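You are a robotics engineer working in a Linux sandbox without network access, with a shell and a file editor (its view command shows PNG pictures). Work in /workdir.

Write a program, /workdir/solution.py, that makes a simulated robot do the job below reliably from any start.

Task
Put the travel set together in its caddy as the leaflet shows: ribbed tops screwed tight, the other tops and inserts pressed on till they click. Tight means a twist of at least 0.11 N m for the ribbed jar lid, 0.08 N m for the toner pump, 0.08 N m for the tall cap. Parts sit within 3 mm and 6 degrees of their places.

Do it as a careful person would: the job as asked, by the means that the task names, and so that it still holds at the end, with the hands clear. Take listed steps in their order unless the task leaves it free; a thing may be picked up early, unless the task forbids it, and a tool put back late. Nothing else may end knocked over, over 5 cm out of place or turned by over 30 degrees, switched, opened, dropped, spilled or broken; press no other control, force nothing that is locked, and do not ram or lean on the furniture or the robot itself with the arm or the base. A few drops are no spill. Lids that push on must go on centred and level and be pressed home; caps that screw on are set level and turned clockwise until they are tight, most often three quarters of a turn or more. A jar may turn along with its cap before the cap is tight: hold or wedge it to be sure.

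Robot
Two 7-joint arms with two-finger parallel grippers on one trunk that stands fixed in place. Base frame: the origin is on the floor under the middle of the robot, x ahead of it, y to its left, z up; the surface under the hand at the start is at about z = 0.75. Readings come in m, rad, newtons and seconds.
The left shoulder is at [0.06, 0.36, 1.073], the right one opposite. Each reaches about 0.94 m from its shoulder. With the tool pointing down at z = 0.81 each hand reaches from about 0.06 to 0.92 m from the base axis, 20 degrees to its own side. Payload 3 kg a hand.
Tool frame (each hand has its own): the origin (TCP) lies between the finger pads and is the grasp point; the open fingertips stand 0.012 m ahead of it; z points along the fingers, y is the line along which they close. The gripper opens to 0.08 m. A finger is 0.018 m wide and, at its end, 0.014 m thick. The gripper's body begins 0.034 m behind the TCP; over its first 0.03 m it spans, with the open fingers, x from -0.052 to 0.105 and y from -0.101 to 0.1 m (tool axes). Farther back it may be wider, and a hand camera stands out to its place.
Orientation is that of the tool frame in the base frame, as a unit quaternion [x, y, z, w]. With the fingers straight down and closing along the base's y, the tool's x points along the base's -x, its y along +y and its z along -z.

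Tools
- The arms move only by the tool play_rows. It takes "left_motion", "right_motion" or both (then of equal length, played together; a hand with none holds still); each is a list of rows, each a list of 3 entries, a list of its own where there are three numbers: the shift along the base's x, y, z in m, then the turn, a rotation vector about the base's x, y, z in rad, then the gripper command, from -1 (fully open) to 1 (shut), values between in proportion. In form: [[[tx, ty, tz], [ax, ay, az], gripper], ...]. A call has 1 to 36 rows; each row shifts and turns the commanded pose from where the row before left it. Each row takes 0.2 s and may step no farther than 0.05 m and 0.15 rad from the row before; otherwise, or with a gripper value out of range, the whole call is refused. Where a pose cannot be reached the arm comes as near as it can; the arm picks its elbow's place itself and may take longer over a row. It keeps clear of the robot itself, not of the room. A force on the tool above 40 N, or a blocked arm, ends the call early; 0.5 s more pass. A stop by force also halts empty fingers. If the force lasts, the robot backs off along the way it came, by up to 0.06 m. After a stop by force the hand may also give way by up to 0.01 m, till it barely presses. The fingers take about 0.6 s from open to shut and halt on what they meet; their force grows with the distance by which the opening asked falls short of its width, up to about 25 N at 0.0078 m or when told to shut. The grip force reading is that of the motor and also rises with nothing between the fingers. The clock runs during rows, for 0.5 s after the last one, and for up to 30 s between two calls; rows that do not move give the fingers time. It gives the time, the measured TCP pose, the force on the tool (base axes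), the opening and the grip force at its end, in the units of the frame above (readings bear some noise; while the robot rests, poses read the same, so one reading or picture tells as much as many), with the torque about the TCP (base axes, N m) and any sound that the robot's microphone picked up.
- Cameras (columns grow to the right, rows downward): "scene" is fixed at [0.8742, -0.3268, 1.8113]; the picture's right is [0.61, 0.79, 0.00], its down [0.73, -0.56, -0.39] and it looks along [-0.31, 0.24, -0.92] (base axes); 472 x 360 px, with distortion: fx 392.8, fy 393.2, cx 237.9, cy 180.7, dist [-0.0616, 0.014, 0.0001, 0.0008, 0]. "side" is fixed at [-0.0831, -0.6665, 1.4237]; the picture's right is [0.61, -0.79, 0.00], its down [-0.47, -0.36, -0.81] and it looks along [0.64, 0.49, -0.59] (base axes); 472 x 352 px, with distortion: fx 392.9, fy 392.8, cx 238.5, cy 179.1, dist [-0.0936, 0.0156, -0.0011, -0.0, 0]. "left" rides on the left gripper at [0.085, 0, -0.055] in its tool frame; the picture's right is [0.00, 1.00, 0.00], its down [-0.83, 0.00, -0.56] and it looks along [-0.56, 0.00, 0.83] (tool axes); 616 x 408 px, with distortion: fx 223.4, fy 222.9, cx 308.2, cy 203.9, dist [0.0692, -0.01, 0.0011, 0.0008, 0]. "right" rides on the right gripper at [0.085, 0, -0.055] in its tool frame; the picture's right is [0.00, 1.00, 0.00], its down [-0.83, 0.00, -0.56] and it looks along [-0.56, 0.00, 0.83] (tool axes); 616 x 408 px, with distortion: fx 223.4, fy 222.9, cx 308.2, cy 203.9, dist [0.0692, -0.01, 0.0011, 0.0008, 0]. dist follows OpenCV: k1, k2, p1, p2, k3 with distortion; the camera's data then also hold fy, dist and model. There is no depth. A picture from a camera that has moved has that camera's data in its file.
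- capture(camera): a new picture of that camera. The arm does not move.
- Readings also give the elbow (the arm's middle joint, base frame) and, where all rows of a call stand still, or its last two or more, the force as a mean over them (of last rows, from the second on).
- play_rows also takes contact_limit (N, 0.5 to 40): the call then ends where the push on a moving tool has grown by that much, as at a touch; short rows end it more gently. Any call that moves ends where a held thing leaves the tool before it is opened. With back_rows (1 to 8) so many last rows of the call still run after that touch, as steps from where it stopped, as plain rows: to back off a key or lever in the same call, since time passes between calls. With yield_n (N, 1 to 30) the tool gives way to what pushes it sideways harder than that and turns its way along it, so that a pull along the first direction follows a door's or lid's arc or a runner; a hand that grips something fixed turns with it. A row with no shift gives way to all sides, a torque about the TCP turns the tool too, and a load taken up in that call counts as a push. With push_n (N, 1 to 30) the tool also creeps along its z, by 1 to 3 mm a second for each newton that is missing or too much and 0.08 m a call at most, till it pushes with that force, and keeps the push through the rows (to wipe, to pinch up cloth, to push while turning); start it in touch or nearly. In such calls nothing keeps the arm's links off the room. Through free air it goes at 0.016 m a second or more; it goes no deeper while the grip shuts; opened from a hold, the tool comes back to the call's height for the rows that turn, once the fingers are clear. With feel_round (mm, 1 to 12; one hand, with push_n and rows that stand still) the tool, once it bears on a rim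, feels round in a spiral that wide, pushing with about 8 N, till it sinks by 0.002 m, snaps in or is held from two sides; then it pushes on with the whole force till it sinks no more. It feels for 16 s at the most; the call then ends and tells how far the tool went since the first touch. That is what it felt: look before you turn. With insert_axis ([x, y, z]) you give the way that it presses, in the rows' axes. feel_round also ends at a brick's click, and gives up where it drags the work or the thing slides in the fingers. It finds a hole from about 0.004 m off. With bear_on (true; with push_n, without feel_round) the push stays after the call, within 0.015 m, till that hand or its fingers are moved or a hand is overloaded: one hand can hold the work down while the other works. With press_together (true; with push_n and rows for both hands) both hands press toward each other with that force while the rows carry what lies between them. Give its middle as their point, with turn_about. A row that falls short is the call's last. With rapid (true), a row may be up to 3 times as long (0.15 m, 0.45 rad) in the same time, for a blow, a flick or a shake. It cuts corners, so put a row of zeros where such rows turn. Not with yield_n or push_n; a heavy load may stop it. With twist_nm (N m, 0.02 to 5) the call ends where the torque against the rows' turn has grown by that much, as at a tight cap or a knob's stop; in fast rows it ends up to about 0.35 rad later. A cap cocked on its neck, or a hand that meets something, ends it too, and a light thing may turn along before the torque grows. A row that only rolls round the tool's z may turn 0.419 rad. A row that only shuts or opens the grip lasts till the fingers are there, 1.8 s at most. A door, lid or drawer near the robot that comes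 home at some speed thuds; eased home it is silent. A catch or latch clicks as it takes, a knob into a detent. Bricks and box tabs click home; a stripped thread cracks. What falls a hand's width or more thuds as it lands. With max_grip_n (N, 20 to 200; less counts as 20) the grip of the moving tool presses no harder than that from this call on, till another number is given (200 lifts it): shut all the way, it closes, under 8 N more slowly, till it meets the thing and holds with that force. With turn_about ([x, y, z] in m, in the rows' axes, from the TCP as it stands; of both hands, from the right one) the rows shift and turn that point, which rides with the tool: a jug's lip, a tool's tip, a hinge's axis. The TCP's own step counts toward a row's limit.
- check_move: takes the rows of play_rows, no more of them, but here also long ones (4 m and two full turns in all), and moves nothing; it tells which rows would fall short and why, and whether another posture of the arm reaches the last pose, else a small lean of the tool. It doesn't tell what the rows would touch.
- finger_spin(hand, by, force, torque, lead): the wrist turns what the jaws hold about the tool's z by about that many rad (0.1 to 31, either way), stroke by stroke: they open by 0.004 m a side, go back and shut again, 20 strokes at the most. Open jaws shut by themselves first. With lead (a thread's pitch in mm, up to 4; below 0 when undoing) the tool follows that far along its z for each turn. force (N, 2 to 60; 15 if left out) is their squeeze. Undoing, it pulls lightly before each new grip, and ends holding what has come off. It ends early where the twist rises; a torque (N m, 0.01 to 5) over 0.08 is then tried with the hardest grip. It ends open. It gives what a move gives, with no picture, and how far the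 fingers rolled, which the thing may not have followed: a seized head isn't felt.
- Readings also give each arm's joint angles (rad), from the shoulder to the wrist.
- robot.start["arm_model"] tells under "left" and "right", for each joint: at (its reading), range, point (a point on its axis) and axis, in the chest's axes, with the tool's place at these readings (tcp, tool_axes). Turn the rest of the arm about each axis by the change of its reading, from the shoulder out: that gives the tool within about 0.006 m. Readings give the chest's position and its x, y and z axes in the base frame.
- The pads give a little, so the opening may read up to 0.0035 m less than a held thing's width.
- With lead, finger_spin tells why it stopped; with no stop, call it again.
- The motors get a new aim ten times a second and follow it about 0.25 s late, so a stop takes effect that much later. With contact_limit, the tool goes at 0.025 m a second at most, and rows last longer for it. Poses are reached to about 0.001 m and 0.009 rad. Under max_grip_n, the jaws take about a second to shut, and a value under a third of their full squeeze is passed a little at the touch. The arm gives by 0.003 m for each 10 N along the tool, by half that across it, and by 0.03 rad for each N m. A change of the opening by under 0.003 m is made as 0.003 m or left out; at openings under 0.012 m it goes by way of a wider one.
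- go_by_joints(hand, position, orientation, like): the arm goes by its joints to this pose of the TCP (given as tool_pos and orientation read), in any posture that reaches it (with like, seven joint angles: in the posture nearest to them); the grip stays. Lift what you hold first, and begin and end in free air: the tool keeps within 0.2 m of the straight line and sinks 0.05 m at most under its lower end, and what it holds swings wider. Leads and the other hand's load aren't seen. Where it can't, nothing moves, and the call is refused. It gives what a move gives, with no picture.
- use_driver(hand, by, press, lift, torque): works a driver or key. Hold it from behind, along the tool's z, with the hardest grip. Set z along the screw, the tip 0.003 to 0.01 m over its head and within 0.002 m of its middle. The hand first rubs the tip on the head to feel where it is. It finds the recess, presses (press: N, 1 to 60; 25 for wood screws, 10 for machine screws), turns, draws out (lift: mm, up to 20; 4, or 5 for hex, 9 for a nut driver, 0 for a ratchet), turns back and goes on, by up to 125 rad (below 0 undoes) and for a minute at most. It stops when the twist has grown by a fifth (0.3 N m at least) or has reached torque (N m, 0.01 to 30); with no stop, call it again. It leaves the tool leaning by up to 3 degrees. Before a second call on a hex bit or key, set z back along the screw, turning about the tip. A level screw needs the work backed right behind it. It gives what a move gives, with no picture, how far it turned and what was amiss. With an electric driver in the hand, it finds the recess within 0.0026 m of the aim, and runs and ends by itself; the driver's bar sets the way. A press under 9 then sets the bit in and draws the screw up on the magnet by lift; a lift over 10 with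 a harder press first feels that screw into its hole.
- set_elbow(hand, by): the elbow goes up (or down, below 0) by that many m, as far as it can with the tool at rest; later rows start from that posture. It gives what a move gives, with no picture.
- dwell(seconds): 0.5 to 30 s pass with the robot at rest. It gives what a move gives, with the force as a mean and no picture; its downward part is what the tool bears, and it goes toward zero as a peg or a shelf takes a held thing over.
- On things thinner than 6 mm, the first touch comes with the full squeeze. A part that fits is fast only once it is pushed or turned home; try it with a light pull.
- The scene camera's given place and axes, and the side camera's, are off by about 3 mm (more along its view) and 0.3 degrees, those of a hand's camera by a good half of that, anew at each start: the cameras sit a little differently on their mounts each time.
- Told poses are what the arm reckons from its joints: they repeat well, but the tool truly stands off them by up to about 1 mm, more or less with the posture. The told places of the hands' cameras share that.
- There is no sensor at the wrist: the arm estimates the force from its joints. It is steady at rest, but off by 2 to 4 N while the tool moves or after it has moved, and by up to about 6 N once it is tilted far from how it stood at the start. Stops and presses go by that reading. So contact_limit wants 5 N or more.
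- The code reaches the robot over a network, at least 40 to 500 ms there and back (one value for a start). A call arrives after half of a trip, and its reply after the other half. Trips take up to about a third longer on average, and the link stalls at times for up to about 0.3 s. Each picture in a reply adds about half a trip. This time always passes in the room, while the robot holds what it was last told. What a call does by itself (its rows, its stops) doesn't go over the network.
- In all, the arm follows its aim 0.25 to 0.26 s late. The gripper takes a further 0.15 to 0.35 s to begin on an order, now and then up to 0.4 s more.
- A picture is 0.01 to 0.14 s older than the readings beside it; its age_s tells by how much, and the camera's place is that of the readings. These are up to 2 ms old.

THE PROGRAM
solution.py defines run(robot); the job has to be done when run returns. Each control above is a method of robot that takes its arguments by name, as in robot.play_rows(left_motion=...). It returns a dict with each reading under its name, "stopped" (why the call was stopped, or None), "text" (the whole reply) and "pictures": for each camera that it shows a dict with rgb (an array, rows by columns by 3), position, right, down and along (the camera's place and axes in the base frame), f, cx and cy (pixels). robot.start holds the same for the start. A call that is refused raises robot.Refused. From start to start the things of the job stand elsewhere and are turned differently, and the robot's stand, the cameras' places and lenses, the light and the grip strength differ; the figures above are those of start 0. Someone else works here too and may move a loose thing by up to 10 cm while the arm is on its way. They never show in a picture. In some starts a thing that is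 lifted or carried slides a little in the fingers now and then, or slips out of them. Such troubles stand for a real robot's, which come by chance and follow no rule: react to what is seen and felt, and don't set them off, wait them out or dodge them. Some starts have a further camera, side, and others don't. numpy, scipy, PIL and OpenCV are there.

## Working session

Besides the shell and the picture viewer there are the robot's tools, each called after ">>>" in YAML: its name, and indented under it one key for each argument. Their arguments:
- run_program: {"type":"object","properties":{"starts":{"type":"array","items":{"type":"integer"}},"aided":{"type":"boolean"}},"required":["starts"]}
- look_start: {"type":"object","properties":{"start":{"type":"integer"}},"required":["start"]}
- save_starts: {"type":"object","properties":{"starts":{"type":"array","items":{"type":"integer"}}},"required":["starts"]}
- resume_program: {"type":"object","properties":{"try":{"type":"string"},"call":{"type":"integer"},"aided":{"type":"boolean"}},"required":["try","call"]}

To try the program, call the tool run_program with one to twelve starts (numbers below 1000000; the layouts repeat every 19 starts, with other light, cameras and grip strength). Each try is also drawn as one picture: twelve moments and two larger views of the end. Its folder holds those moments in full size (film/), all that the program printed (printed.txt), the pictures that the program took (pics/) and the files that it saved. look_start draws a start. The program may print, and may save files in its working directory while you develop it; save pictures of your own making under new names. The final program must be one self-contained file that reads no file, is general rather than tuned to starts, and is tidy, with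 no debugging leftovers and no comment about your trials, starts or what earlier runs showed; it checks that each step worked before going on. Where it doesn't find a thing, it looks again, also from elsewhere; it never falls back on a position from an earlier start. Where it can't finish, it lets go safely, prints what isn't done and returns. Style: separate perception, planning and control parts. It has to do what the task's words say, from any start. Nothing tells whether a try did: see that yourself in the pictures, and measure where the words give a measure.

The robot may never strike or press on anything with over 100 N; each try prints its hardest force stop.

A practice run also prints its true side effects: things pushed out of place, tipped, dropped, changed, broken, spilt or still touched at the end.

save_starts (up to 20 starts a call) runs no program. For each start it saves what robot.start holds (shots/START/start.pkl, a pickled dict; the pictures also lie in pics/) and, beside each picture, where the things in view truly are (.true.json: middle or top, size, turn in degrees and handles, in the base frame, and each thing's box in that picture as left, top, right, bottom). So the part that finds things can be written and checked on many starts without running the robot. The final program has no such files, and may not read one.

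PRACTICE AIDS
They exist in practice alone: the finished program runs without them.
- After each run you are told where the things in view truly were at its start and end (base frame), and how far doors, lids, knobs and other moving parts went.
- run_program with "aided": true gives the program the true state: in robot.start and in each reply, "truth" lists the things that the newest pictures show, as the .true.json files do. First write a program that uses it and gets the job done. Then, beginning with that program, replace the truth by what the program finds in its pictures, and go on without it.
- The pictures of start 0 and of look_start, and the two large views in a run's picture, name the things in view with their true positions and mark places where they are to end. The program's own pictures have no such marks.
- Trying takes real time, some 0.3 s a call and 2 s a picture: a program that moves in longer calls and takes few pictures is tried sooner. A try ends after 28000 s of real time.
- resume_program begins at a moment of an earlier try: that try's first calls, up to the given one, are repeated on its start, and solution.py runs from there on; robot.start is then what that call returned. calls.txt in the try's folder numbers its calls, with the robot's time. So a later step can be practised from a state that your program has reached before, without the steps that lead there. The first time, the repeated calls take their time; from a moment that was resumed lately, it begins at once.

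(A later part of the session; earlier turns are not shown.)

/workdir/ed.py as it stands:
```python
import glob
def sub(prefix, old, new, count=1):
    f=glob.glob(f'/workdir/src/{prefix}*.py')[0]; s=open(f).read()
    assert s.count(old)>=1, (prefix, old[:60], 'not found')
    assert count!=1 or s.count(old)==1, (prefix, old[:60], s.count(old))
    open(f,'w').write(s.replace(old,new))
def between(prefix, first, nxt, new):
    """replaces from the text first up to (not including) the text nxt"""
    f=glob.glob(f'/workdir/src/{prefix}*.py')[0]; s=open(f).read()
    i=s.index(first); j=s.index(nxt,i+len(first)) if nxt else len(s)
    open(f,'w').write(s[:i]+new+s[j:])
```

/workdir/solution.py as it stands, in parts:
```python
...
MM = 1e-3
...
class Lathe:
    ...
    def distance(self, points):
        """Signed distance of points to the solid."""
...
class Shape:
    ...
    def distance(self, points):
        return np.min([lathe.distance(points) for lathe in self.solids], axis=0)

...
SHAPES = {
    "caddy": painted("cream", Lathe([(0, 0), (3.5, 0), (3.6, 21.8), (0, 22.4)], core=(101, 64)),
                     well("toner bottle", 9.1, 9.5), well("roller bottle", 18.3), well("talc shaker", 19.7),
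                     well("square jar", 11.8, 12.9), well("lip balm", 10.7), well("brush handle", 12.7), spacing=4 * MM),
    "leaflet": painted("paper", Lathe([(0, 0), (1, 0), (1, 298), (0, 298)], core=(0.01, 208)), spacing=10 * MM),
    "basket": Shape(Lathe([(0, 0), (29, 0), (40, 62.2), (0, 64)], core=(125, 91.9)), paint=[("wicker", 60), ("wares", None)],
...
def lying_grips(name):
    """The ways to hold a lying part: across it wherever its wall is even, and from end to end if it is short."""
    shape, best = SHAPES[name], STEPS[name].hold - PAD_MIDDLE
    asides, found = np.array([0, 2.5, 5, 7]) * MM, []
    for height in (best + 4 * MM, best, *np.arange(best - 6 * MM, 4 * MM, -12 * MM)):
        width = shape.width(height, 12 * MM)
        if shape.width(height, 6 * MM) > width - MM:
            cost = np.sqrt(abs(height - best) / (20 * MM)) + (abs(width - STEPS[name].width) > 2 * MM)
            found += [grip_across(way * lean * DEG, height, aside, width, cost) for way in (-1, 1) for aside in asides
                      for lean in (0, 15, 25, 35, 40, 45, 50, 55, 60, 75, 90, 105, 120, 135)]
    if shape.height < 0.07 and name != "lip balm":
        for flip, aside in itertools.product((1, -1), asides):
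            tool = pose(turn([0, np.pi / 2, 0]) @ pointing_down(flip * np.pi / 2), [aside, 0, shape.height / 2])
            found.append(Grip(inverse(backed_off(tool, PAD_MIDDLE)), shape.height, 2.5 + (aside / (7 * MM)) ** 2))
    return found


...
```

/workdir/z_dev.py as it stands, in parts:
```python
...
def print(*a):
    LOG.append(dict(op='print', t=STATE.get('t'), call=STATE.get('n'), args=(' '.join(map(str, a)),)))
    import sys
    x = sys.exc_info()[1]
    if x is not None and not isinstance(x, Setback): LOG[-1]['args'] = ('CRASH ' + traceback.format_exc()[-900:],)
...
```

View /workdir/tmp/a.png

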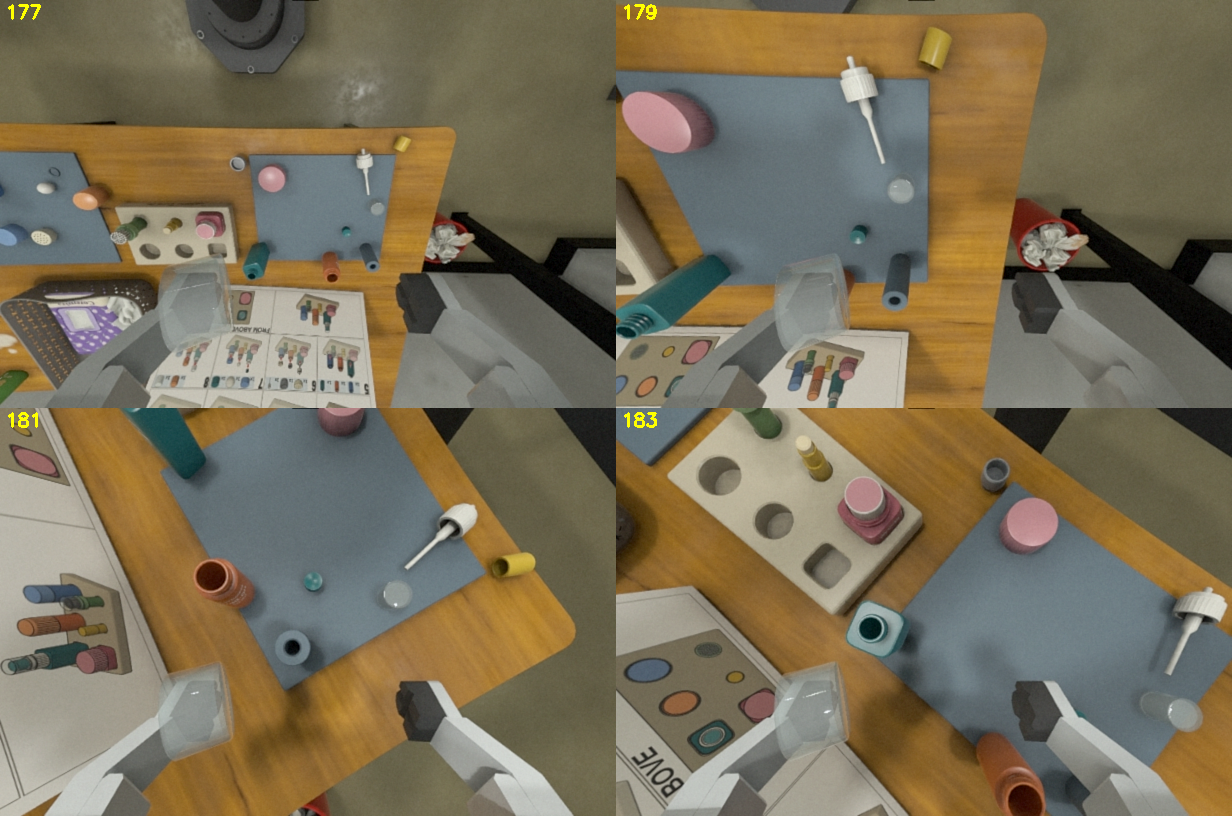

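```bash
cd /workdir && cat src/b1_shapes.py; grep -n "\.bore" src/*.py
```

```text
# ======================================================================================================================
# Models of the parts
# ======================================================================================================================


class Lathe:
    """A profile of (radius, height) in mm, swept round the z axis, or round a rectangular core for a square body.

    The profile runs from the underside up the outside to the top. A hollow lathe only lends its rims as edges.
    """

    CELL = 0.25 * MM
    BORDER = 6 * MM

    def __init__(self, profile, core=(0, 0), centre=(0, 0), hollow=False):
        self.profile = np.array(profile, float) * MM
        self.core, self.centre, self.hollow = np.array(core) * MM, np.array(centre) * MM, hollow
        steps = np.diff(self.profile, axis=0)
        self.lengths = np.linalg.norm(steps, axis=1)
        self.normals = unit(np.c_[steps[:, 1], -steps[:, 0]])
        self.radius = self.profile[:, 0].max()
        self._field = None

    def perimeter(self, radius, spacing):
        """Points on the core and outward directions, about evenly spaced round a section of that radius."""
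        count = max(3, int(round(np.pi / 2 * radius / spacing)))
        bases, ways = [], []
        for quarter in range(4):
            angles = (quarter + (np.arange(count) + 0.5) / count) * np.pi / 2
            arc = np.c_[np.cos(angles), np.sin(angles)]
            corner, following = self.core * np.sign(arc[0]), self.core * np.sign([-arc[0, 1], arc[0, 0]])
            flat = int(round(np.linalg.norm(following - corner) / spacing))
            bases += [np.tile(corner, (count, 1)), corner + np.outer((np.arange(flat) + 0.5) / max(flat, 1), following - corner)]
            ways += [arc, np.tile(level((quarter + 1) * np.pi / 2)[:2], (flat, 1))]
        return np.vstack(bases) + self.centre, np.vstack(ways)

    def distance(self, points):
        """Signed distance of points to the solid."""
        low = self.profile[:, 1].min() - self.BORDER
        if self._field is None:
            r, z = np.meshgrid(np.arange(0, self.radius + self.BORDER, self.CELL),
                               np.arange(low, self.profile[:, 1].max() + self.BORDER, self.CELL), indexing="ij")
            outline = (np.vstack([self.profile, self.profile[::-1] * [-1, 1]]) / MM).astype(np.float32)
            inside = [cv2.pointPolygonTest(outline, (a, b), True) for a, b in zip(r.ravel() / MM, z.ravel() / MM)]
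            self._field = -MM * np.array(inside, np.float32).reshape(r.shape)
        x = np.maximum(np.abs(points[..., 0] - self.centre[0]) - self.core[0], 0)
        y = np.maximum(np.abs(points[..., 1] - self.centre[1]) - self.core[1], 0)
        i, j = np.sqrt(x * x + y * y) / self.CELL, (points[..., 2] - low) / self.CELL
        ci, cj = np.minimum(i, self._field.shape[0] - 1), np.clip(j, 0, self._field.shape[1] - 1)
        return self._field[(ci + 0.5).astype(int), (cj + 0.5).astype(int)] + np.hypot(i - ci, j - cj) * self.CELL

    def surface(self, spacing):
        """Points on the surface, their normals and the area that each stands for."""
        points, normals, areas = [], [], []
        for a, b, normal, length in zip(self.profile[:-1], self.profile[1:], self.normals, self.lengths):
            rows = max(1, int(round(length / spacing)))
            for r, z in a + np.outer((np.arange(rows) + 0.5) / rows, b - a):
                bases, ways = self.perimeter(r, spacing)
                points.append(np.c_[bases + r * ways, np.full(len(ways), z)])
                normals.append(np.c_[normal[0] * ways, np.full(len(ways), normal[1])])
                areas.append(np.full(len(ways), (2 * np.pi * r + 4 * self.core.sum()) * length / rows / len(ways)))
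        if self.core.all():
            counts = np.ceil(2 * self.core / spacing).astype(int)
            face = (np.array(list(np.ndindex(*counts))) + 0.5) / counts * 2 * self.core - self.core
            for (_, z), way in ((self.profile[0], -UP), (self.profile[-1], UP)):
                points.append(np.c_[face, np.full(len(face), z)])
                normals.append(np.tile(way, (len(face), 1)))
                areas.append(np.full(len(face), 4 * self.core.prod() / len(face)))
        return np.vstack(points), np.vstack(normals), np.concatenate(areas)

    def filled(self):
        """The lathe with its bores closed."""
        heights = self.profile[:, 1]
        first, last = np.flatnonzero(heights == heights.min())[-1], heights.argmax()
        wall = [point for point in self.profile[first:last + 1] if point[0] > 0]
        return Lathe(np.array([(0, heights.min()), *wall, (0, heights.max())]) / MM, self.core / MM)

    def lifted(self, by):
        return Lathe((self.profile + [0, by]) / MM, self.core / MM, self.centre / MM, self.hollow)

    def rims(self, spacing):
        """For the points round each corner of the profile: place, tangent, normals of both faces, convex, sharp."""
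        rows = []
        for (r, z), before, after in zip(self.profile[1:-1], self.normals[:-1], self.normals[1:]):
            bases, ways = self.perimeter(r, spacing)
            ones = np.ones(len(ways))
            sharp = before @ after < 0.6 or (min(abs(before[1]), abs(after[1])) < 0.2 and before @ after < 0.8)
            rows.append(np.c_[bases + r * ways, z * ones, -ways[:, 1], ways[:, 0], 0 * ones,
                              before[0] * ways, before[1] * ones, after[0] * ways, after[1] * ones,
                              (before[0] * after[1] > before[1] * after[0]) * ones, sharp * ones])
        return np.vstack(rows)

    def limbs(self, eye, spacing):
        """Place, tangent and normal of points where the sight from the eye grazes the outer wall."""
        rows = []
        for a, b, (out, up), length in zip(self.profile[:-1], self.profile[1:], self.normals, self.lengths):
            if out < 0.1 or self.hollow:
                continue
            count = max(1, int(round(length / spacing)))
            line = a + np.outer((np.arange(count) + 0.5) / count, b - a)
            for side in (-1, 1):
                base, way = self.centre, None
                for _ in range(3 if self.core.any() else 1):
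                    sight = eye[:2] - base
                    cosine = (out * a[0] - up * (eye[2] - a[1])) / (out * np.hypot(*sight) + 1e-9)
                    way = level(heading(sight) + side * np.arccos(cosine))[:2] if abs(cosine) < 1 else None
                    if way is None:
                        break
                    base = self.centre + self.core * np.sign(way)
                if way is not None:
                    rows.append(np.c_[base + line[:, :1] * way, line[:, 1],
                                      np.tile([*(-up * way), out, *(out * way), up], (count, 1))])
        return rows


class Shape:
    """A body made of lathes. Its paint lists materials, each with the height in mm up to which it reaches."""

    def __init__(self, *lathes, paint, spacing=2.5 * MM):
        self.lathes, self.paint, self.spacing = lathes, paint, spacing
        self.solids = [lathe for lathe in lathes if not lathe.hollow]
        self.height = max(lathe.profile[:, 1].max() for lathe in self.solids)
        self.half_width = max(lathe.radius + lathe.core.max() for lathe in self.solids)
        self.radius = max(lathe.radius + np.linalg.norm(lathe.core) for lathe in self.solids)
        self.square = self.solids[0].core.any()
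        self.bore = self.solids[0].profile[1, 0] * (self.solids[0].profile[0, 1] > 0)
        self.clear = paint[0][0] == "haze"
        self.middle = np.array([0, 0, self.height / 2])
        self.reach = np.hypot(self.radius, self.height / 2)
        self.rims = np.vstack([lathe.rims(spacing) for lathe in lathes])
        self.points, self.normals, self.areas, self.coats = self.skin(1.6 * spacing)
        self.heart = self.areas @ self.points / self.areas.sum()
        self.cloud = np.vstack([self.rims[self.rims[:, 12] > 0, :3], self.points])

    def skin(self, spacing):
        """Points on the outside, with their normals, the areas that they stand for and their places in the paint."""
        filled = [lathe.filled() for lathe in self.solids]
        points, normals, areas = map(np.concatenate, zip(*(lathe.surface(spacing) for lathe in filled)))
        outer = np.min([lathe.distance(points + 0.8 * MM * normals) for lathe in filled], axis=0) > 0.3 * MM
        coats = np.searchsorted([top for _, top in self.paint[:-1]], points[outer, 2] / MM)
        return points[outer], normals[outer], areas[outer], coats

    @cached_property
    def sparse_skin(self):
        return self.skin(np.sqrt(self.areas.sum() / (150 if self.reach < 0.1 else 500)))

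    @cached_property
    def sparse_cloud(self):
        """Points on the outside, close enough together for no finger to fit between them."""
        cell = 4 * MM if self.reach < 0.1 else 9 * MM
        return self.cloud[np.unique(np.round(self.cloud / cell), axis=0, return_index=True)[1]]

    def width(self, height, within):
        """The greatest width near a height."""
        return 2 * self.cloud[np.abs(self.cloud[:, 2] - height) < within, 1].max(initial=0)

    def distance(self, points):
        return np.min([lathe.distance(points) for lathe in self.solids], axis=0)

    def hides(self, points, eye, margin=-0.2 * MM, step=1.0 * MM, skip=0.8 * MM):
        """Which points the body hides from the eye (all in its own frame)."""
        ways = unit(eye - points)
        along = ((self.middle - points) * ways).sum(1)
        spare = (self.reach + 2 * MM) ** 2 - ((self.middle - points) ** 2).sum(1) + along ** 2
        half = np.sqrt(np.maximum(spare, 0))
        near = np.flatnonzero((spare > 0) & (along + half > skip))
        hidden = np.zeros(len(points), bool)
        if len(near):
            first = np.maximum(along - half, skip)[near, None]
            fractions = np.linspace(0, 1, int(np.clip(1.5 * self.reach / step, 8, 40))) ** 1.5
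            reach = first + ((along + half)[near, None] - first) * fractions
            hidden[near] = (self.distance(points[near, None] + reach[..., None] * ways[near, None]) < margin).any(1)
        return hidden

    def edges(self, eye):
        """The edges seen from the eye: places, tangents, outward normals, and which are outlines, not creases."""
        place, tangent, before, after = (self.rims[:, i:i + 3] for i in (0, 3, 6, 9))
        sight = eye - place
        faces_before, faces_after = (before * sight).sum(1) > 0, (after * sight).sum(1) > 0
        outline = (faces_before != faces_after) & (self.rims[:, 12] > 0)
        crease = (self.rims[:, 13] > 0) & (self.rims[:, 12] > 0) & faces_before & faces_after
        keep = outline | crease
        rows = np.vstack([np.c_[place, tangent, unit(before + after)][keep]]
                         + [limb for lathe in self.lathes for limb in lathe.limbs(eye, self.spacing)])
        is_outline = np.r_[outline[keep], np.ones(len(rows) - keep.sum(), bool)]
        seen = ~self.hides(rows[:, :3], eye)
        return rows[seen, :3], rows[seen, 3:6], rows[seen, 6:], is_outline[seen]
src/b1_shapes.py:126:        self.bore = self.solids[0].profile[1, 0] * (self.solids[0].profile[0, 1] > 0)
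src/c4_find.py:143:        disc = np.vstack([0.25 * ring, 0.55 * ring]) * shape.bore + end * shape.height * UP
src/c4_find.py:144:        rim = ring * (shape.bore + shape.radius) / 2 + end * shape.height * UP
src/c6_observer.py:83:        reversed_cap = shape.bore and fit.pose[:3, 2] @ before[:3, 2] < -0.7
src/c6_observer.py:85:        if shape.bore and not shape.clear and not lies(fit.pose):
src/e2_assembler.py:478:        if shape.bore and not shape.clear and lies(scene.poses[name]) and name not in scene.oriented:
```

```bash
cd /workdir && python - <<'E'
from ed import *
sub("b1", '''    def hides(self, points, eye,''', '''    def gapes(self, radius):
        """Whether a thing of that radius can get into one of the ends."""
        spokes = np.array([[(r, 0, z) for r in np.linspace(0, radius, 12)] for z in (2 * MM, self.height - 2 * MM)])
        return (self.distance(spokes) > 0).all(1).any()

    def hides(self, points, eye,''')
sub("d2", '''    """The ways to hold a lying part: across it wherever its wall is even, and from end to end if it is short."""''',
'''    """The ways to hold a lying part: across it wherever its wall is even, and from end to end if it is short.

    The latter is not for the soft lip balm, nor for a part whose open end could slip over a fingertip and jam there."""''')
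sub("d2", '''if shape.height < 0.07 and name != "lip balm":''', '''if shape.height < 0.07 and name != "lip balm" and not shape.gapes(10 * MM):''')
E
cat z_seed.py; cat src/*.py > tmp/s.py; cd tmp && python - <<'E'
import s
print([n for n in s.STEPS if s.SHAPES[n].gapes(0.01)])
print([n for n in s.STEPS if s.SHAPES[n].height<0.07 and not s.SHAPES[n].gapes(0.01)])
E
cd ..; (cat src/*.py z_dev.py z_seed.py; echo "SEEDED = 5") > solution.py; for n in 58 62 59 63 65 67 74 75 60 80 88; do python summ.py 38_$n | cut -c1-220; done
```

```text
_survey = Assembler.survey
def _seeded(self):
    if not self.scene.placed:
        views = self.overview()
        for name in ORDER[:SEEDED]:
            self.scene.put(name, self.scene.seat(name)); self.scene.settle(name)
    return _survey(self)
Assembler.survey = _seeded
['square jar', 'wide cover', 'jar lid', 'talc shaker', 'roller bottle', 'ball holder', 'talc cap', 'tall cap', 'narrow cover', 'roller bottle with the ball holder']
['brush handle', 'lip balm', 'brush head', 'cream refill', 'balm cap', 'sifter', 'roller ball', 'pump button', 'brush handle with the brush head', 'lip balm with the balm cap', 'square jar with the jar lid']
== 38_58 grip 43: 114 t215 grip_seen cream refill d=[2.  1.6 7. ] rot 4.2 | 162 Setback: the jar lid slipped out of the fingers. | 162 search ('jar lid',) | 163 STOP stopped in row 1 (right hand): the held thing left the
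== 38_62 grip 45: 113 feel cream refill short -2.2 x1 | 137 plan balm cap:  floor w20 | 160 heard thud | 160 Setback: the balm cap slipped out of the fingers. | 160 search ('balm cap',) | 170 found balm cap e=[0.3 0.2 0.
== 38_59 grip 34: 27 found brush handle e=[ 0.9 -3.4 -0. ] tilt 0/0 | 57 feel lip balm short 0.3 x3 | 110 feel cream refill short -1.8 x1 | screw lid True 465/451 z800 | 290 plan toner pump:  stand w27 | screw pump True 
== 38_63 grip 43: 64 plan square jar:  floor w47 | 145 Setback: the wide cover is not quite where it seemed to be. | screw lid True 465/450 z800 | 229 plan talc shaker:  floor w38 | 336 plan toner pump:  stand w27 | REFU
== 38_65 grip 28: 27 found brush handle e=[ 0.5  0.1 -7.9] tilt 180/0 | 27 plan brush handle:  floor w23 | 31 t83 confirm brush handle True: e=[ 0.5  0.1 -7.9] tilt 180/0 -> e=[ 1.1  0.2 -9.7] tilt 180/0 | 36 t94 grip_se
== 38_67 grip 30: 110 feel cream refill short -2.2 x1 | screw lid True 465/449 z800 | 225 feel roller bottle short 0.4 x3 | 264 click sifter True x7 | 289 plan toner pump:  floor w27 | 303 plan toner pump:  stand w27 | s
== 38_74 grip 25: 44 plan lip balm:  floor w19 | 58 plan lip balm:  floor w19 | 127 feel brush head short 0.8 x11 | 182 plan balm cap:  floor w20 | 189 plan balm cap:  floor w20 | 234 feel jar lid short 0.6 x3 | screw li
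== 38_75 grip 34: 75 feel square jar short 4.0 x1 | 110 feel cream refill short -1.9 x1 | 126 t248 grip_seen wide cover d=[0.2 0.  3.1] rot 0.0 | screw lid True 695/450 z800 | 315 plan toner pump:  stand w27 | screw pump
== 38_60 grip 38: 168 feel jar lid short 0.1 x3 | screw lid True 465/449 z800 | 300 plan toner pump:  stand w27 | screw pump True 625/540 z815 | screw cap True 565/450 z831 | 469 plan narrow cover:  floor w26 | 486 plan 
== 38_80 grip 36: 29 plan brush handle:  floor w54 | 43 plan brush handle:  floor w23 | 89 feel lip balm short -0.0 x3 | 155 Setback: the wide cover is not quite where it seemed to be. | 163 heard thud | 163 Setback: the
== 38_88 grip 38: 44 t97 measure_seated brush handle e=[-0.5  2.3  0.3] tilt 1/0 | 122 Setback: the wide cover is not quite where it seemed to be. | screw lid True 475/450 z800 | 222 plan roller bottle:  floor w34 | 237 
```

>>> resume_program:
  try: "runs/038_start73"
  call: 155
  aided: true

```text
start 73: the program ran to its end; ended at 1817 s after 705 calls; force stops 1, the hardest at 40 N; side effects: none; picture: runs/039_start73/film.png
truly, at the start (base frame, m): travel caddy middle [0.59, -0.02, 0.762], turned -90.0 degrees; square jar middle [0.526, 0.248, 0.776], turned 179.0 degrees; cream refill middle [0.571, 0.17, 0.779], turned 108.0 degrees; toner bottle middle [0.634, 0.134, 0.798], turned 107.0 degrees; lip balm middle [0.586, 0.24, 0.781], turned -115.0 degrees; roller bottle middle [0.656, 0.287, 0.788], turned -170.0 degrees; roller ball middle [0.487, -0.231, 0.766], turned 20.0 degrees; talc shaker middle [0.49, -0.332, 0.789], turned 86.0 degrees; brush handle middle [0.622, -0.154, 0.777], turned 102.0 degrees; ribbed jar lid middle [0.465, 0.173, 0.767], turned -90.0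 degrees; toner pump middle [0.455, 0.345, 0.769], turned -72.0 degrees; pump button middle [0.584, 0.319, 0.763], turned -11.0 degrees; narrow cover middle [0.524, 0.372, 0.768], turned 154.0 degrees; balm cap middle [0.405, 0.404, 0.76], turned 68.0 degrees; ball holder middle [0.439, 0.112, 0.76], turned 163.0 degrees; tall cap middle [0.504, -0.157, 0.772], turned 110.0 degrees
truly, at the end (base frame, m): travel caddy middle [0.591, -0.021, 0.762], turned -91.0 degrees; square jar middle [0.558, 0.048, 0.776], turned 179.0 degrees; cream refill middle [0.558, 0.048, 0.783], turned 88.0 degrees; toner bottle middle [0.627, 0.047, 0.798], turned 89.0 degrees; lip balm middle [0.557, -0.02, 0.781], turned -155.0 degrees; roller bottle middle [0.625, -0.021, 0.788], turned 25.0 degrees; roller ball middle [0.625, -0.021, 0.833], turned 2.0 degrees; talc shaker middle [0.623, -0.09, 0.789], turned 75.0 degrees; brush handle middle [0.556, -0.088, 0.783], turned 116.0 degrees; ribbed jar lid middle [0.558, 0.048, 0.8], turned 164.0 degrees; toner pump middle [0.627, 0.047, 0.815], turned -140.0 degrees; pump button middle [0.627, 0.047, 0.857], turned -23.0 degrees; narrow cover middle [0.627, 0.047, 0.857], turned -15.0 degrees; balm cap middle [0.557, -0.02, 0.8], turned 104.0 degrees; ball holder middle [0.625, -0.021, 0.823], turned 16.0 degrees; tall cap middle [0.625, -0.021, 0.831], turned -80.0 degrees
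t=1817 cpu=158 setbacks=5 The travel set is complete.
```

```bash
cd /workdir && python summ.py 39_73 | fold -w 220
```

```text
== 39_73 grip 29: 33 plan wide cover:  shove w36 | 40 search ('wide cover',) | 46 found wide cover p=[ 556. -149.  766.] tilt 90 | 46 plan wide cover: tall cap floor w34 | 52 STOP stopped in row 1 (right hand): the force
 on the tool passed its limit  | 60 plan wide cover:  shove w21 | 68 search ('wide cover',) | 75 found wide cover p=[ 559. -149.  767.] tilt 76 | 75 plan wide cover:  shove w51 | 80 Setback: the wide cover is not quite w
here it seemed to be. | 80 plan wide cover:  shove w21 | 87 search ('wide cover',) | 94 found wide cover p=[ 556. -149.  766.] tilt 90 | 94 plan wide cover:  shove w21 | 102 search ('wide cover',) | 109 found wide cover 
p=[ 561. -149.  766.] tilt 90 | 109 plan wide cover:  shove w21 | 119 search ('wide cover',) | 126 found wide cover p=[ 559. -150.  766.] tilt 90 | 126 plan wide cover:  floor w32 | 130 t645 confirm wide cover False: p=[
 559. -150.  766.] tilt 90 -> none | 130 Setback: the wide cover has been moved. | 130 search ('wide cover',) | 136 found wide cover p=[ 556. -149.  763.] tilt 0 | 141 Setback: the wide cover is not quite where it seemed
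 to be. | 141 plan wide cover:  shove w66 | 149 search ('wide cover',) | 155 found wide cover p=[ 506. -153.  766.] tilt 90 | 155 plan wide cover:  floor w32 | 169 plan wide cover:  floor w32 | 201 plan balm cap:  floor 
w20 | 206 plan balm cap:  floor w20 | screw lid True 685/450 z800 | 400 plan toner pump:  stand w27 | screw pump True 555/540 z815 | screw cap True 565/450 z831 | 570 heard thud | 570 Setback: the narrow cover slipped ou
t of the fingers. | 570 search ('narrow cover',) | 576 found narrow cover e=[ 0.2  0.8 -0.8] tilt 90/90 | 576 plan narrow cover:  floor w26 | 585 t1580 grip_seen narrow cover d=[ 0.8 -0.  -4.3] rot 0.0 | 605 feel narrow 
cover short 18.8 x27 | 633 Setback: the narrow cover is upside down. | 633 put_aside ('right',) | 641 plan narrow cover:  floor w26 | 650 t1700 grip_seen narrow cover d=[-7.9  0.   2.4] rot 0.6 | 655 plan narrow cover:  
floor w26 | 690 feel narrow cover short 1.6 x3
```

```bash
cd /workdir && python logv.py 39_73 30 160 c | grep -v capture | cut -c1-190
```

```text
      30 t369 play r n11 d=[-105.5   -4.1   28. ] -> [ 515.8 -181.2  921.3] yaw 20 lean 10.1 F=[ 1  0 -1] Mz 0.04 w80.0 g0  
      32 t371 play r n4 d=[ 44.5 134.8   0. ] -> [560.1 -46.3 920.9] yaw -0 lean 10.3 F=[ 1 -2 -1] Mz 0.14 w80.0 g0  
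33 t371 find_fixtures [] True (0s)
33 t371 find_parts 
33 t371 find_parts 
33 t371 next_move wide cover -> wide cover right lean 20 w36 shove cpu 5
33 t371 shove []  (37s)
      34 t397 play r n7 d=[ 47.2 -42.  -87.7] -> [606.9 -87.9 833.7] yaw 7 lean 20.2 F=[2 0 0] Mz 0.19 w80.0 g0  
      36 t399 play r n4 d=[  8.3 -69.6 -10.1] -> [ 615.8 -158.4  823.9] yaw 7 lean 20.1 F=[1 0 0] Mz 0.07 w0.0 g22  
37 t399 confirm wide cover True: p=[ 586. -145.  766.] tilt 90 -> p=[ 586. -144.  766.] tilt 90
      38 t403 play r n4 d=[ -2.4  16.1 -42.3] conta=8-> [ 613.2 -141.9  781.2] yaw 7 lean 20.1 F=[-1  0  3] Mz 0.20 w0.0 g22  
      39 t406 play r n9 d=[-35.7  -4.1   0. ] conta=10-> [ 577.8 -146.1  781.2] yaw 7 lean 20.1 F=[ 3  1 -2] Mz 0.26 w0.0 g22  
      40 t407 play r n4 d=[  5.8 -14.8  42.3] -> [ 582.8 -161.5  823.2] yaw 7 lean 20.1 F=[ 1  1 -2] Mz 0.05 w0.0 g22  
40 t407 search ['wide cover']  (8s)
      41 t410 play r n7 d=[-45.  -67.1  97.7] -> [ 538.8 -228.4  922.3] yaw 0 lean 9.9 F=[ 2  0 -1] Mz 0.05 w0.0 g22  
      43 t412 play r n8 d=[101.   50.5 -21.6] -> [ 638.9 -177.8  900.3] yaw -40 lean 30.3 F=[ 0  0 -1] Mz 0.09 w0.0 g22  
      45 t415 play r n8 d=[-101.   109.7   21.1] -> [538.  -68.3 920.9] yaw -0 lean 10.0 F=[ 1 -1 -2] Mz -0.01 w0.0 g22  
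46 t415 find_parts wide cover p=[ 556. -149.  766.] tilt 90
46 t415 next_move wide cover -> tall cap right lean 12 w34 floor cpu 8
      47 t426 play r n10 d=[-82.1 -25.5 -85.4] -> [455.9 -94.  835.4] yaw 36 lean 12.3 F=[-1  1  0] Mz 0.21 w0.0 g22  
      49 t428 play r n4 d=[ 40.1 -57.3  -9.9] -> [ 495.7 -151.4  825.6] yaw 36 lean 12.1 F=[0 2 0] Mz 0.16 w52.7 g0  
50 t428 confirm tall cap True: e=[ 1.  -0.1 -0.6] tilt 14/13 -> e=[ 0.6 -0.5  0.7] tilt 13/13
50 t428 orient ['tall cap']  (0s)
      51 t432 play r n4 d=[  8.7  -4.4 -42.6] conta=8-> [ 504.8 -155.5  782.3] yaw 35 lean 9.3 F=[0 1 1] Mz 0.09 w52.7 g0  
      52 t434 play r n2 d=[0. 0. 0.] -> [ 504.3 -155.   783.4] yaw 35 lean 9.3 F=[0 1 1] Mz 0.06 w34.0 g28 stopped in row 1 (right hand): the force 
      53 t435 play r n2 d=[ 0.  0. 20.] -> [ 504.9 -155.   803.3] yaw 35 lean 9.5 F=[ 0  2 -1] Mz 0.05 w34.1 g28  
53 t435 set_down ['right', 'floor']  (12s)
      54 t439 play r n13 d=[  87.  -345.7    4.9] -> [ 591.4 -500.3  808.7] yaw -30 lean 15.4 F=[0 2 1] Mz -0.11 w34.1 g28  
55 t439 grip_seen tall cap d=[0. 0. 0.] rot 0.0
      56 t441 play r n1 d=[  0.   -0.1 -22.1] conta=7-> [ 591.8 -500.5  786. ] yaw -30 lean 15.3 F=[1 1 2] Mz 0.12 w34.1 g27  
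      57 t443 play r n6 d=[-0.1 -0.1 -8.9] conta=7-> [ 591.7 -500.6  780.9] yaw -30 lean 15.2 F=[0 1 2] Mz 0.10 w34.1 g28 stopped in row 6 (right hand): the force 
      58 t445 play r n2 d=[0. 0. 0.] -> [ 591.7 -500.6  780.9] yaw -30 lean 15.2 F=[0 1 1] Mz 0.09 w66.1 g0  
      59 t446 play r n2 d=[-10.2   6.   43.4] -> [ 581.5 -494.6  823.4] yaw -30 lean 14.9 F=[ 0  2 -1] Mz -0.06 w66.1 g0  
      60 t448 play r n2 d=[0. 0. 0.] -> [ 581.7 -494.8  823.6] yaw -30 lean 14.9 F=[0 2 0] Mz -0.06 w26.2 g0  
60 t448 next_move wide cover -> wide cover left lean 20 w21 shove cpu 4
60 t448 shove []  (25s)
      61 t455 play r n14 d=[-161.5 -125.4  276. ] -> [ 420.2 -619.5 1100.2] yaw -40 lean 0.3 F=[1 0 0] Mz 0.06 w26.2 g0  
      62 t463 play l n30 d=[ 146.8 -833.9 -272.7] -> [ 568.  -214.1  827.3] yaw -83 lean 19.7 F=[0 0 0] Mz -0.13 w80.0 g0  
      64 t465 play l n5 d=[-61.8  58.9 -10. ] -> [ 505.7 -154.7  817.1] yaw -83 lean 19.8 F=[0 1 1] Mz -0.07 w0.0 g22  
65 t465 confirm wide cover True: p=[ 556. -149.  766.] tilt 90 -> p=[ 556. -149.  766.] tilt 90
      66 t469 play l n4 d=[ 14.7   1.7 -42.1] conta=8-> [ 520.2 -152.9  775.4] yaw -82 lean 19.7 F=[-1  0  1] Mz -0.02 w0.0 g22  
      67 t471 play l n6 d=[20.9  2.3 -0.1] conta=10-> [ 541.6 -149.8  775.4] yaw -82 lean 20.1 F=[-1 -1  0] Mz -0.14 w0.0 g22  
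      68 t472 play l n4 d=[-19.3  -2.5  42.3] -> [ 522.3 -152.7  817.1] yaw -82 lean 20.1 F=[ 0 -1  0] Mz -0.06 w0.0 g22  
68 t472 search ['wide cover']  (18s)
      69 t480 play l n29 d=[-102.1  773.   282.6] -> [ 421.   617.7 1099.4] yaw 40 lean 0.3 F=[-2  1  0] Mz -0.21 w0.0 g22  
      70 t484 play r n18 d=[ 142.7  422.6 -165.1] -> [ 563.3 -197.6  934.9] yaw 20 lean 0.4 F=[1 0 0] Mz 0.17 w26.2 g0  
      72 t487 play r n11 d=[ 68.   96.4 -35.1] -> [ 631.9 -100.9  900.3] yaw 80 lean 30.1 F=[-2  1 -2] Mz 0.21 w26.2 g0  
      74 t490 play r n7 d=[-153.5   63.9   -6.8] -> [477.9 -37.5 893.1] yaw 100 lean 40.0 F=[1 2 1] Mz 0.17 w26.2 g0  
75 t490 find_parts wide cover p=[ 559. -149.  767.] tilt 76
75 t490 next_move wide cover -> wide cover left lean 28 w51 shove cpu 6
75 t490 shove []  ERR Surprise('the wide cover is not quite where it seemed to be') (21s)
      76 t502 play r n25 d=[ -57.8 -582.8  206.8] -> [ 420.4 -621.3 1100. ] yaw -40 lean 0.2 F=[ 1  2 -1] Mz 0.11 w26.2 g0  
      77 t510 play l n28 d=[  93.8 -787.8 -272.6] -> [ 514.4 -169.2  827. ] yaw -78 lean 28.2 F=[0 0 0] Mz -0.13 w0.0 g22  
      79 t511 play l n4 d=[ 69.7   6.3 -10. ] -> [ 584.2 -162.8  817.9] yaw -77 lean 28.2 F=[0 0 2] Mz -0.18 w0.0 g22  
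80 t511 confirm wide cover True: p=[ 559. -149.  767.] tilt 76 -> p=[ 561. -148.  766.] tilt 90
80 t511 print Setback: the wide cover is not quite where it seemed to be.
80 t511 next_move wide cover -> wide cover left lean 20 w21 shove cpu 4
80 t511 shove []  (17s)
      81 t518 play l n5 d=[-13.1 -50.3  10.1] -> [ 571.  -212.6  827.5] yaw -83 lean 19.9 F=[0 1 0] Mz -0.07 w0.0 g22  
      83 t520 play l n5 d=[-60.9  59.2 -10. ] -> [ 509.9 -153.7  817.6] yaw -84 lean 19.9 F=[0 0 1] Mz -0.10 w0.0 g22  
84 t520 confirm wide cover True: p=[ 561. -148.  766.] tilt 90 -> p=[ 561. -148.  766.] tilt 90
      85 t525 play l n4 d=[ 15.3   1.3 -42.3] conta=8-> [ 525.7 -152.4  775.2] yaw -83 lean 19.9 F=[ 0 -1  1] Mz -0.16 w0.0 g22  
      86 t527 play l n6 d=[20.8  2.3 -0. ] conta=10-> [ 546.4 -150.6  775.1] yaw -83 lean 19.7 F=[-1  0  0] Mz -0.13 w0.0 g22  
      87 t528 play l n4 d=[-19.2  -2.3  42.3] -> [ 527.7 -152.2  817.2] yaw -83 lean 19.9 F=[0 0 0] Mz -0.27 w0.0 g22  
87 t528 search ['wide cover']  (16s)
      88 t535 play l n29 d=[-107.3  772.5  282.7] -> [ 418.6  619.6 1100.3] yaw 40 lean 0.4 F=[-1  0  0] Mz -0.19 w0.0 g22  
      89 t539 play r n16 d=[ 137.5  368.6 -178.9] -> [ 557.7 -251.1  921. ] yaw -20 lean 10.1 F=[ 1  1 -1] Mz 0.11 w26.2 g0  
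      91 t542 play r n8 d=[ 93.3  65.2 -21.2] -> [ 651.4 -186.   899.9] yaw -60 lean 29.9 F=[ 1 -2  0] Mz 0.02 w26.2 g0  
      93 t544 play r n6 d=[-106.4   72.2   21.2] -> [ 545.1 -114.9  921.2] yaw -40 lean 9.8 F=[ 2  1 -1] Mz 0.22 w26.2 g0  
94 t544 find_parts wide cover p=[ 556. -149.  766.] tilt 90
94 t544 next_move wide cover -> wide cover left lean 20 w21 shove cpu 5
94 t544 shove []  (27s)
      95 t555 play r n20 d=[-124.8 -505.7  178.9] -> [ 420.4 -619.9 1099.7] yaw -40 lean 0.2 F=[ 2  0 -1] Mz 0.01 w26.2 g0  
      96 t561 play l n30 d=[ 146.5 -834.2 -272.7] -> [ 566.4 -215.2  827.9] yaw -83 lean 20.1 F=[0 0 0] Mz -0.12 w0.0 g22  
      98 t564 play l n5 d=[-61.4  59.3 -10.2] -> [ 505.2 -154.7  817.1] yaw -83 lean 20.1 F=[ 0 -1  2] Mz 0.05 w0.0 g22  
99 t564 confirm wide cover True: p=[ 556. -149.  766.] tilt 90 -> p=[ 555. -149.  766.] tilt 90
      100 t568 play l n4 d=[ 14.6   1.8 -42.3] conta=8-> [ 519.2 -153.4  774.3] yaw -83 lean 20.2 F=[ 0 -1  0] Mz -0.10 w0.0 g22  
      101 t570 play l n6 d=[21.   2.4  0.2] conta=10-> [ 539.7 -151.1  774.5] yaw -83 lean 20.1 F=[0 0 1] Mz -0.17 w0.0 g22  
      102 t571 play l n4 d=[-19.3  -2.3  42.3] -> [ 521.8 -153.   816.9] yaw -83 lean 20.2 F=[1 1 1] Mz -0.12 w0.0 g21  
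102 t571 search ['wide cover']  (17s)
      103 t578 play l n29 d=[-101.2  773.2  283. ] -> [ 419.   621.5 1099.4] yaw 40 lean 0.2 F=[ 0  0 -1] Mz -0.04 w0.0 g22  
      104 t582 play r n17 d=[ 135.8  392.8 -178.8] -> [ 555.3 -226.3  920.9] yaw 0 lean 10.0 F=[ 1 -2 -1] Mz 0.03 w26.2 g0  
      106 t585 play r n8 d=[101.3  50.1 -21.2] -> [ 656.5 -176.2  899.6] yaw -40 lean 30.0 F=[ 0 -1 -2] Mz -0.11 w26.2 g0  
      108 t588 play r n8 d=[-101.   109.5   21.3] -> [556.3 -66.8 921.2] yaw 0 lean 9.8 F=[ 1  0 -1] Mz 0.13 w26.2 g0  
109 t588 find_parts wide cover p=[ 561. -149.  766.] tilt 90
109 t588 next_move wide cover -> wide cover left lean 20 w21 shove cpu 5
109 t588 shove []  (27s)
      110 t594 play r n1 d=[ 0.   0.  18.9] -> [555.9 -67.4 939.6] yaw 0 lean 9.9 F=[ 1 -1 -2] Mz 0.17 w26.2 g0  
      111 t597 go_b r n0 d= -> [ 419.7 -620.  1100.6] yaw -40 lean 0.1 F=[ 1  0 -2] Mz -0.04 w26.2 g0  
      112 t598 play r n1 d=[ 0.3  0.  -0.6] -> [ 419.8 -620.2 1100.1] yaw -40 lean 0.2 F=[ 0  0 -1] Mz -0.02 w26.2 g0  
      113 t605 play l n30 d=[ 150.9 -834.1 -272.5] -> [ 570.9 -213.5  828.1] yaw -84 lean 19.9 F=[0 1 0] Mz -0.20 w0.0 g22  
      115 t607 play l n5 d=[-61.   59.5 -10.2] -> [ 510.3 -153.7  817.3] yaw -84 lean 19.9 F=[0 1 1] Mz -0.15 w0.0 g22  
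116 t607 confirm wide cover True: p=[ 561. -149.  766.] tilt 90 -> p=[ 560. -148.  766.] tilt 90
      117 t611 play l n4 d=[ 14.6   1.4 -42.7] conta=8-> [ 524.1 -152.6  775.2] yaw -83 lean 19.9 F=[-1  0  2] Mz -0.01 w0.0 g22  
      118 t613 play l n6 d=[21.   2.2 -0.2] conta=10-> [ 545.8 -149.6  775.1] yaw -83 lean 19.9 F=[-2  0  0] Mz 0.00 w0.0 g22  
      119 t615 play l n4 d=[-19.2  -2.3  42.3] -> [ 526.9 -151.7  816.5] yaw -83 lean 19.9 F=[ 0  0 -1] Mz -0.03 w0.0 g21  
119 t615 search ['wide cover']  (17s)
      120 t622 play l n29 d=[-106.4  772.2  283.1] -> [ 420.6  618.8 1099.7] yaw 40 lean 0.0 F=[ 0  2 -1] Mz 0.03 w0.0 g22  
      121 t626 play r n16 d=[ 136.9  368.5 -179. ] -> [ 556.8 -251.2  920.5] yaw -20 lean 10.1 F=[ 1 -2 -1] Mz -0.01 w26.2 g0  
      123 t629 play r n8 d=[ 93.4  65.3 -21. ] -> [ 651.2 -186.3  899. ] yaw -60 lean 30.0 F=[ 1  0 -1] Mz 0.11 w26.2 g0  
      125 t631 play r n6 d=[-106.5   72.3   21.5] -> [ 544.3 -114.6  921. ] yaw -40 lean 9.6 F=[ 1  0 -1] Mz 0.07 w26.2 g0  
126 t631 find_parts wide cover p=[ 559. -150.  766.] tilt 90
126 t631 next_move wide cover -> wide cover right lean 15 w32 floor cpu 3
126 t631 pick []  ERR Surprise('the wide cover has been moved') (14s)
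      127 t643 play r n23 d=[-46.7 -70.9 -93.9] -> [ 497.1 -183.9  827.3] yaw 108 lean 15.0 F=[1 0 0] Mz 0.13 w26.2 g0  
      129 t645 play r n4 d=[ 66.6  21.5 -10.1] -> [ 563.9 -163.1  817.2] yaw 108 lean 15.0 F=[0 1 0] Mz 0.11 w49.1 g0  
130 t645 confirm wide cover False: p=[ 559. -150.  766.] tilt 90 -> none
130 t645 print Setback: the wide cover has been moved.
130 t645 search ['wide cover']  (8s)
      131 t649 play r n9 d=[-105.    -6.6   92.1] -> [ 459.1 -169.6  909.3] yaw 100 lean 20.0 F=[1 1 2] Mz 0.04 w49.1 g0  
      133 t651 play r n4 d=[120.   72.7   0. ] -> [577.9 -97.  909.5] yaw 120 lean 19.9 F=[ 0  1 -2] Mz 0.01 w49.1 g0  
      135 t653 play r n6 d=[-131.9   46.2  -16.1] -> [446.3 -49.9 893. ] yaw 140 lean 40.0 F=[-2  3  2] Mz 0.12 w49.1 g0  
136 t653 find_parts wide cover p=[ 556. -149.  763.] tilt 0
136 t653 next_move wide cover -> wide cover left lean 0 w32 seat cpu 0
136 t653 pick []  ERR Surprise('the wide cover is not quite where it seemed to be') (19s)
      137 t663 play r n30 d=[ -26.6 -569.5  206.8] -> [ 419.1 -621.5 1099.9] yaw -40 lean 0.0 F=[1 2 0] Mz 0.08 w49.1 g0  
      138 t670 play l n29 d=[ 112.7 -823.8 -274.9] -> [ 534.2 -203.3  825.2] yaw -112 lean 0.2 F=[0 0 0] Mz -0.09 w0.0 g22  
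      140 t672 play l n4 d=[ 22.8  55.1 -10.1] -> [ 556.2 -148.7  815.4] yaw -113 lean 0.2 F=[1 0 1] Mz -0.03 w40.0 g0  
141 t672 confirm wide cover True: p=[ 556. -149.  763.] tilt 0 -> p=[ 559. -148.  766.] tilt 90
141 t672 print Setback: the wide cover is not quite where it seemed to be.
141 t672 next_move wide cover -> wide cover right lean 20 w66 shove cpu 5
141 t672 shove []  (31s)
      142 t685 play l n29 d=[-136.1  768.8  284.9] -> [ 420.8  618.4 1099.7] yaw 40 lean 0.2 F=[ 0  1 -1] Mz -0.22 w40.0 g0  
      143 t691 play r n25 d=[ 103.6  453.  -268.3] -> [ 522.1 -168.9  831.9] yaw 95 lean 20.2 F=[2 0 0] Mz 0.26 w49.1 g0  
      145 t693 play r n4 d=[ 70.1   6.3 -10.1] -> [ 592.4 -161.5  821.9] yaw 94 lean 20.1 F=[2 0 0] Mz 0.19 w0.0 g22  
146 t693 confirm wide cover True: p=[ 559. -148.  766.] tilt 90 -> p=[ 560. -148.  766.] tilt 90
      147 t697 play r n4 d=[ -0.7  15.2 -42.6] conta=8-> [ 591.8 -146.4  778.8] yaw 94 lean 20.1 F=[1 0 0] Mz 0.10 w0.0 g22  
      148 t701 play r n17 d=[-65.7  -5.5   0.1] conta=10-> [ 525.7 -152.   779.7] yaw 95 lean 20.0 F=[ 3  0 -1] Mz 0.09 w0.0 g22  
      149 t703 play r n4 d=[  5.2 -15.   42.3] -> [ 530.6 -167.9  821.1] yaw 94 lean 20.1 F=[ 0  2 -3] Mz 0.03 w0.0 g22  
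149 t703 search ['wide cover']  (8s)
      150 t706 play r n10 d=[-134.1   -5.8   87.8] -> [ 397.2 -173.   908.8] yaw 100 lean 20.1 F=[ 1  1 -1] Mz -0.09 w0.0 g22  
      152 t708 play r n6 d=[120.   72.7   0.1] -> [517.1 -99.6 909.2] yaw 120 lean 19.9 F=[-2  1 -1] Mz 0.18 w0.0 g22  
      154 t710 play r n6 d=[-132.3   46.   -16. ] -> [384.5 -54.3 893.4] yaw 140 lean 40.0 F=[-1  3  2] Mz 0.05 w0.0 g22  
155 t710 find_parts wide cover p=[ 506. -153.  766.] tilt 90
155 t710 next_move wide cover -> wide cover right lean 0 w32 floor cpu 3
      156 t720 play r n21 d=[114.4 -29.2 -67. ] -> [499.7 -82.7 826. ] yaw 4 lean 0.2 F=[ 1  1 -1] Mz 0.16 w0.0 g22  
      158 t722 play r n4 d=[  4.6 -70.   -9.9] -> [ 504.4 -153.3  816.7] yaw 4 lean 0.2 F=[0 0 1] Mz 0.20 w49.4 g0  
159 t722 confirm wide cover True: p=[ 506. -153.  766.] tilt 90 -> p=[ 505. -153.  766.] tilt 90
      160 t726 play r n4 d=[ -0.4   0.1 -44.8] conta=8-> [ 504.  -153.1  771.8] yaw 4 lean 0.2 F=[1 1 0] Mz 0.15 w49.4 g0  
```

```bash
cd /workdir && for n in 58 62 59 63 65 67 74 75 60 80 88; do python summ.py 38_$n | sed 's/plan //g; s/Setback: the /SB /g; s/ of the fingers.//g' | cut -c1-1500; done
```

```text
== 38_58 grip 43: 114 t215 grip_seen cream refill d=[2.  1.6 7. ] rot 4.2 | 162 SB jar lid slipped out | 162 search ('jar lid',) | 163 STOP stopped in row 1 (right hand): the held thing left the tool; the comma | 163 SB right hand did not get through. | 163 search ('jar lid',) | 170 found jar lid e=[0.6 0.1 0.5] tilt 0/0 | 182 feel jar lid short 0.1 x3 | screw lid True 455/444 z800 | 285 click sifter True x7 | 311 toner pump:  floor w3 | 327 toner pump:  stand w27 | screw pump True 565/540 z815 | 424 t774 grip_seen roller ball d=[0.1 0.  2.6] rot 0.0 | 434 t786 confirm pump button True: e=[ 0.6 -1.   0.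 ] tilt 0/0 -> e=[ 0.2 -0.8  2.3] tilt 1/0 | 442 feel pump button short 1.2 x5 | screw cap True 612/450 z831 | 502 t918 grip_seen narrow cover d=[ 1.2  0.  -1.8] rot 0.0 | 503 feel narrow cover short 0.7 x3
== 38_62 grip 45: 113 feel cream refill short -2.2 x1 | 137 balm cap:  floor w20 | 160 heard thud | 160 SB balm cap slipped out | 160 search ('balm cap',) | 170 found balm cap e=[0.3 0.2 0.6] tilt 0/0 | screw lid True 465/450 z800 | 299 heard thud | 299 SB sifter slipped out | 299 search ('sifter',) | 305 found sifter p=[ 621. -325.  757.] tilt 0 | 342 toner pump:  floor w3 | 357 toner pump:  stand w27 | screw pump True 565/539 z815 | screw cap True 655/451 z831
== 38_59 grip 34: 27 found brush handle e=[ 0.9 -3.4 -0. ] tilt 0/0 | 57 feel lip balm short 0.3 x3 | 110 feel cream refill short -1.8 x1 | screw lid True 465/451 z800 | 290 toner pump:  stand w27 | screw pump True 575/540 z815 | screw cap True 565/451 z831
== 38_63 grip 43: 64 square jar:  floor w47 | 145 SB wide cover is not quite where it seemed to be. | screw lid True 465/450 z800 | 229 talc shaker:  floor w38 | 336 toner pump:  stand w27 | REFUSED go_by_joints | screw pump True 625/540 z815 | screw cap True 565/450 z831 | 506 narrow cover:  floor w26 | 520 narrow cover:  floor w26
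== 38_65 grip 28: 27 found brush handle e=[ 0.5  0.1 -7.9] tilt 180/0 | 27 brush handle:  floor w23 | 31 t83 confirm brush handle True: e=[ 0.5  0.1 -7.9] tilt 180/0 -> e=[ 1.1  0.2 -9.7] tilt 180/0 | 36 t94 grip_seen brush handle d=[ 1.8 -0.  -1.4] rot 0.0 | 42 brush handle:  floor w23 | 46 SB brush handle is not quite where it seemed to be. | 46 brush handle:  floor w23 | 182 heard thud | 182 SB balm cap slipped out | 182 search ('balm cap',) | 188 found balm cap e=[-0.4  0.6  0.5] tilt 0/180 | 188 balm cap:  floor w20 | 196 SB balm cap is not quite where it seemed to be. | 196 balm cap:  floor w20 | 211 balm cap:  floor w20 | screw lid True 465/450 z800 | 379 feel ball holder short 3.5 x27 | 412 toner pump:  floor w27 | 426 toner pump:  stand w27 | screw pump True 565/540 z815 | screw cap True 565/451 z831 | 590 narrow cover:  floor w26
== 38_67 grip 30: 110 feel cream refill short -2.2 x1 | screw lid True 465/449 z800 | 225 feel roller bottle short 0.4 x3 | 264 click sifter True x7 | 289 toner pump:  floor w27 | 303 toner pump:  stand w27 | screw pump True 585/539 z815 | 419 feel pump button short -0.4 x3 | 438 feel tall cap short 0.4 x3 | screw cap True 685/450 z831 | 484 feel narrow cover short -0.6 x5 | 489 click narrow cover True x7
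== 38_74 grip 25: 44 lip balm:  floor w19 | 58 lip balm:  floor w19 | 127 feel brush head short 0.8 x11 | 182 balm cap:  floor w20 | 189 balm cap:  floor w20 | 234 feel jar lid short 0.6 x3 | screw lid True 465/450 z800 | 329 sifter:  floor w32 | 378 toner pump:  stand w27 | screw pump True 575/540 z815 | 509 feel tall cap short 0.6 x3 | screw cap True 625/451 z831 | 543 t997 confirm narrow cover True: e=[ 0.1 -0.1  0.7] tilt 15/14 -> e=[-1.3 -0.8  2.4] tilt 14/14 | 551 feel narrow cover short 1.1 x3
== 38_75 grip 34: 75 feel square jar short 4.0 x1 | 110 feel cream refill short -1.9 x1 | 126 t248 grip_seen wide cover d=[0.2 0.  3.1] rot 0.0 | screw lid True 695/450 z800 | 315 toner pump:  stand w27 | screw pump True 675/540 z815 | screw cap True 685/450 z831 | 541 click narrow cover True x7
== 38_60 grip 38: 168 feel jar lid short 0.1 x3 | screw lid True 465/449 z800 | 300 toner pump:  stand w27 | screw pump True 625/540 z815 | screw cap True 565/450 z831 | 469 narrow cover:  floor w26 | 486 narrow cover:  floor w26 | 497 t896 grip_seen narrow cover d=[ 0.6  0.1 -2.8] rot 0.0 | 517 feel narrow cover short -0.2 x3
== 38_80 grip 36: 29 brush handle:  floor w54 | 43 brush handle:  floor w23 | 89 feel lip balm short -0.0 x3 | 155 SB wide cover is not quite where it seemed to be. | 163 heard thud | 163 SB wide cover slipped out | 163 search ('wide cover',) | 169 found wide cover p=[ 652. -384.  763.] tilt 0 | 202 feel balm cap short 1.9 x7 | screw lid True 470/450 z800 | 290 feel roller bottle short -0.2 x3 | 297 toner bottle:  floor w35 | 347 click sifter True x7 | 374 toner pump:  floor w3 | 388 toner pump:  stand w27 | screw pump True 555/540 z815 | screw cap True 595/450 z831
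== 38_88 grip 38: 44 t97 measure_seated brush handle e=[-0.5  2.3  0.3] tilt 1/0 | 122 SB wide cover is not quite where it seemed to be. | screw lid True 475/450 z800 | 222 roller bottle:  floor w34 | 237 roller bottle:  floor w34 | 324 toner pump:  floor w27 | 338 toner pump:  floor w27 | 352 toner pump:  stand w27 | screw pump True 615/540 z815 | screw cap True 625/450 z831 | 528 feel narrow cover short -0.6 x3 | 531 click narrow cover True x7
```

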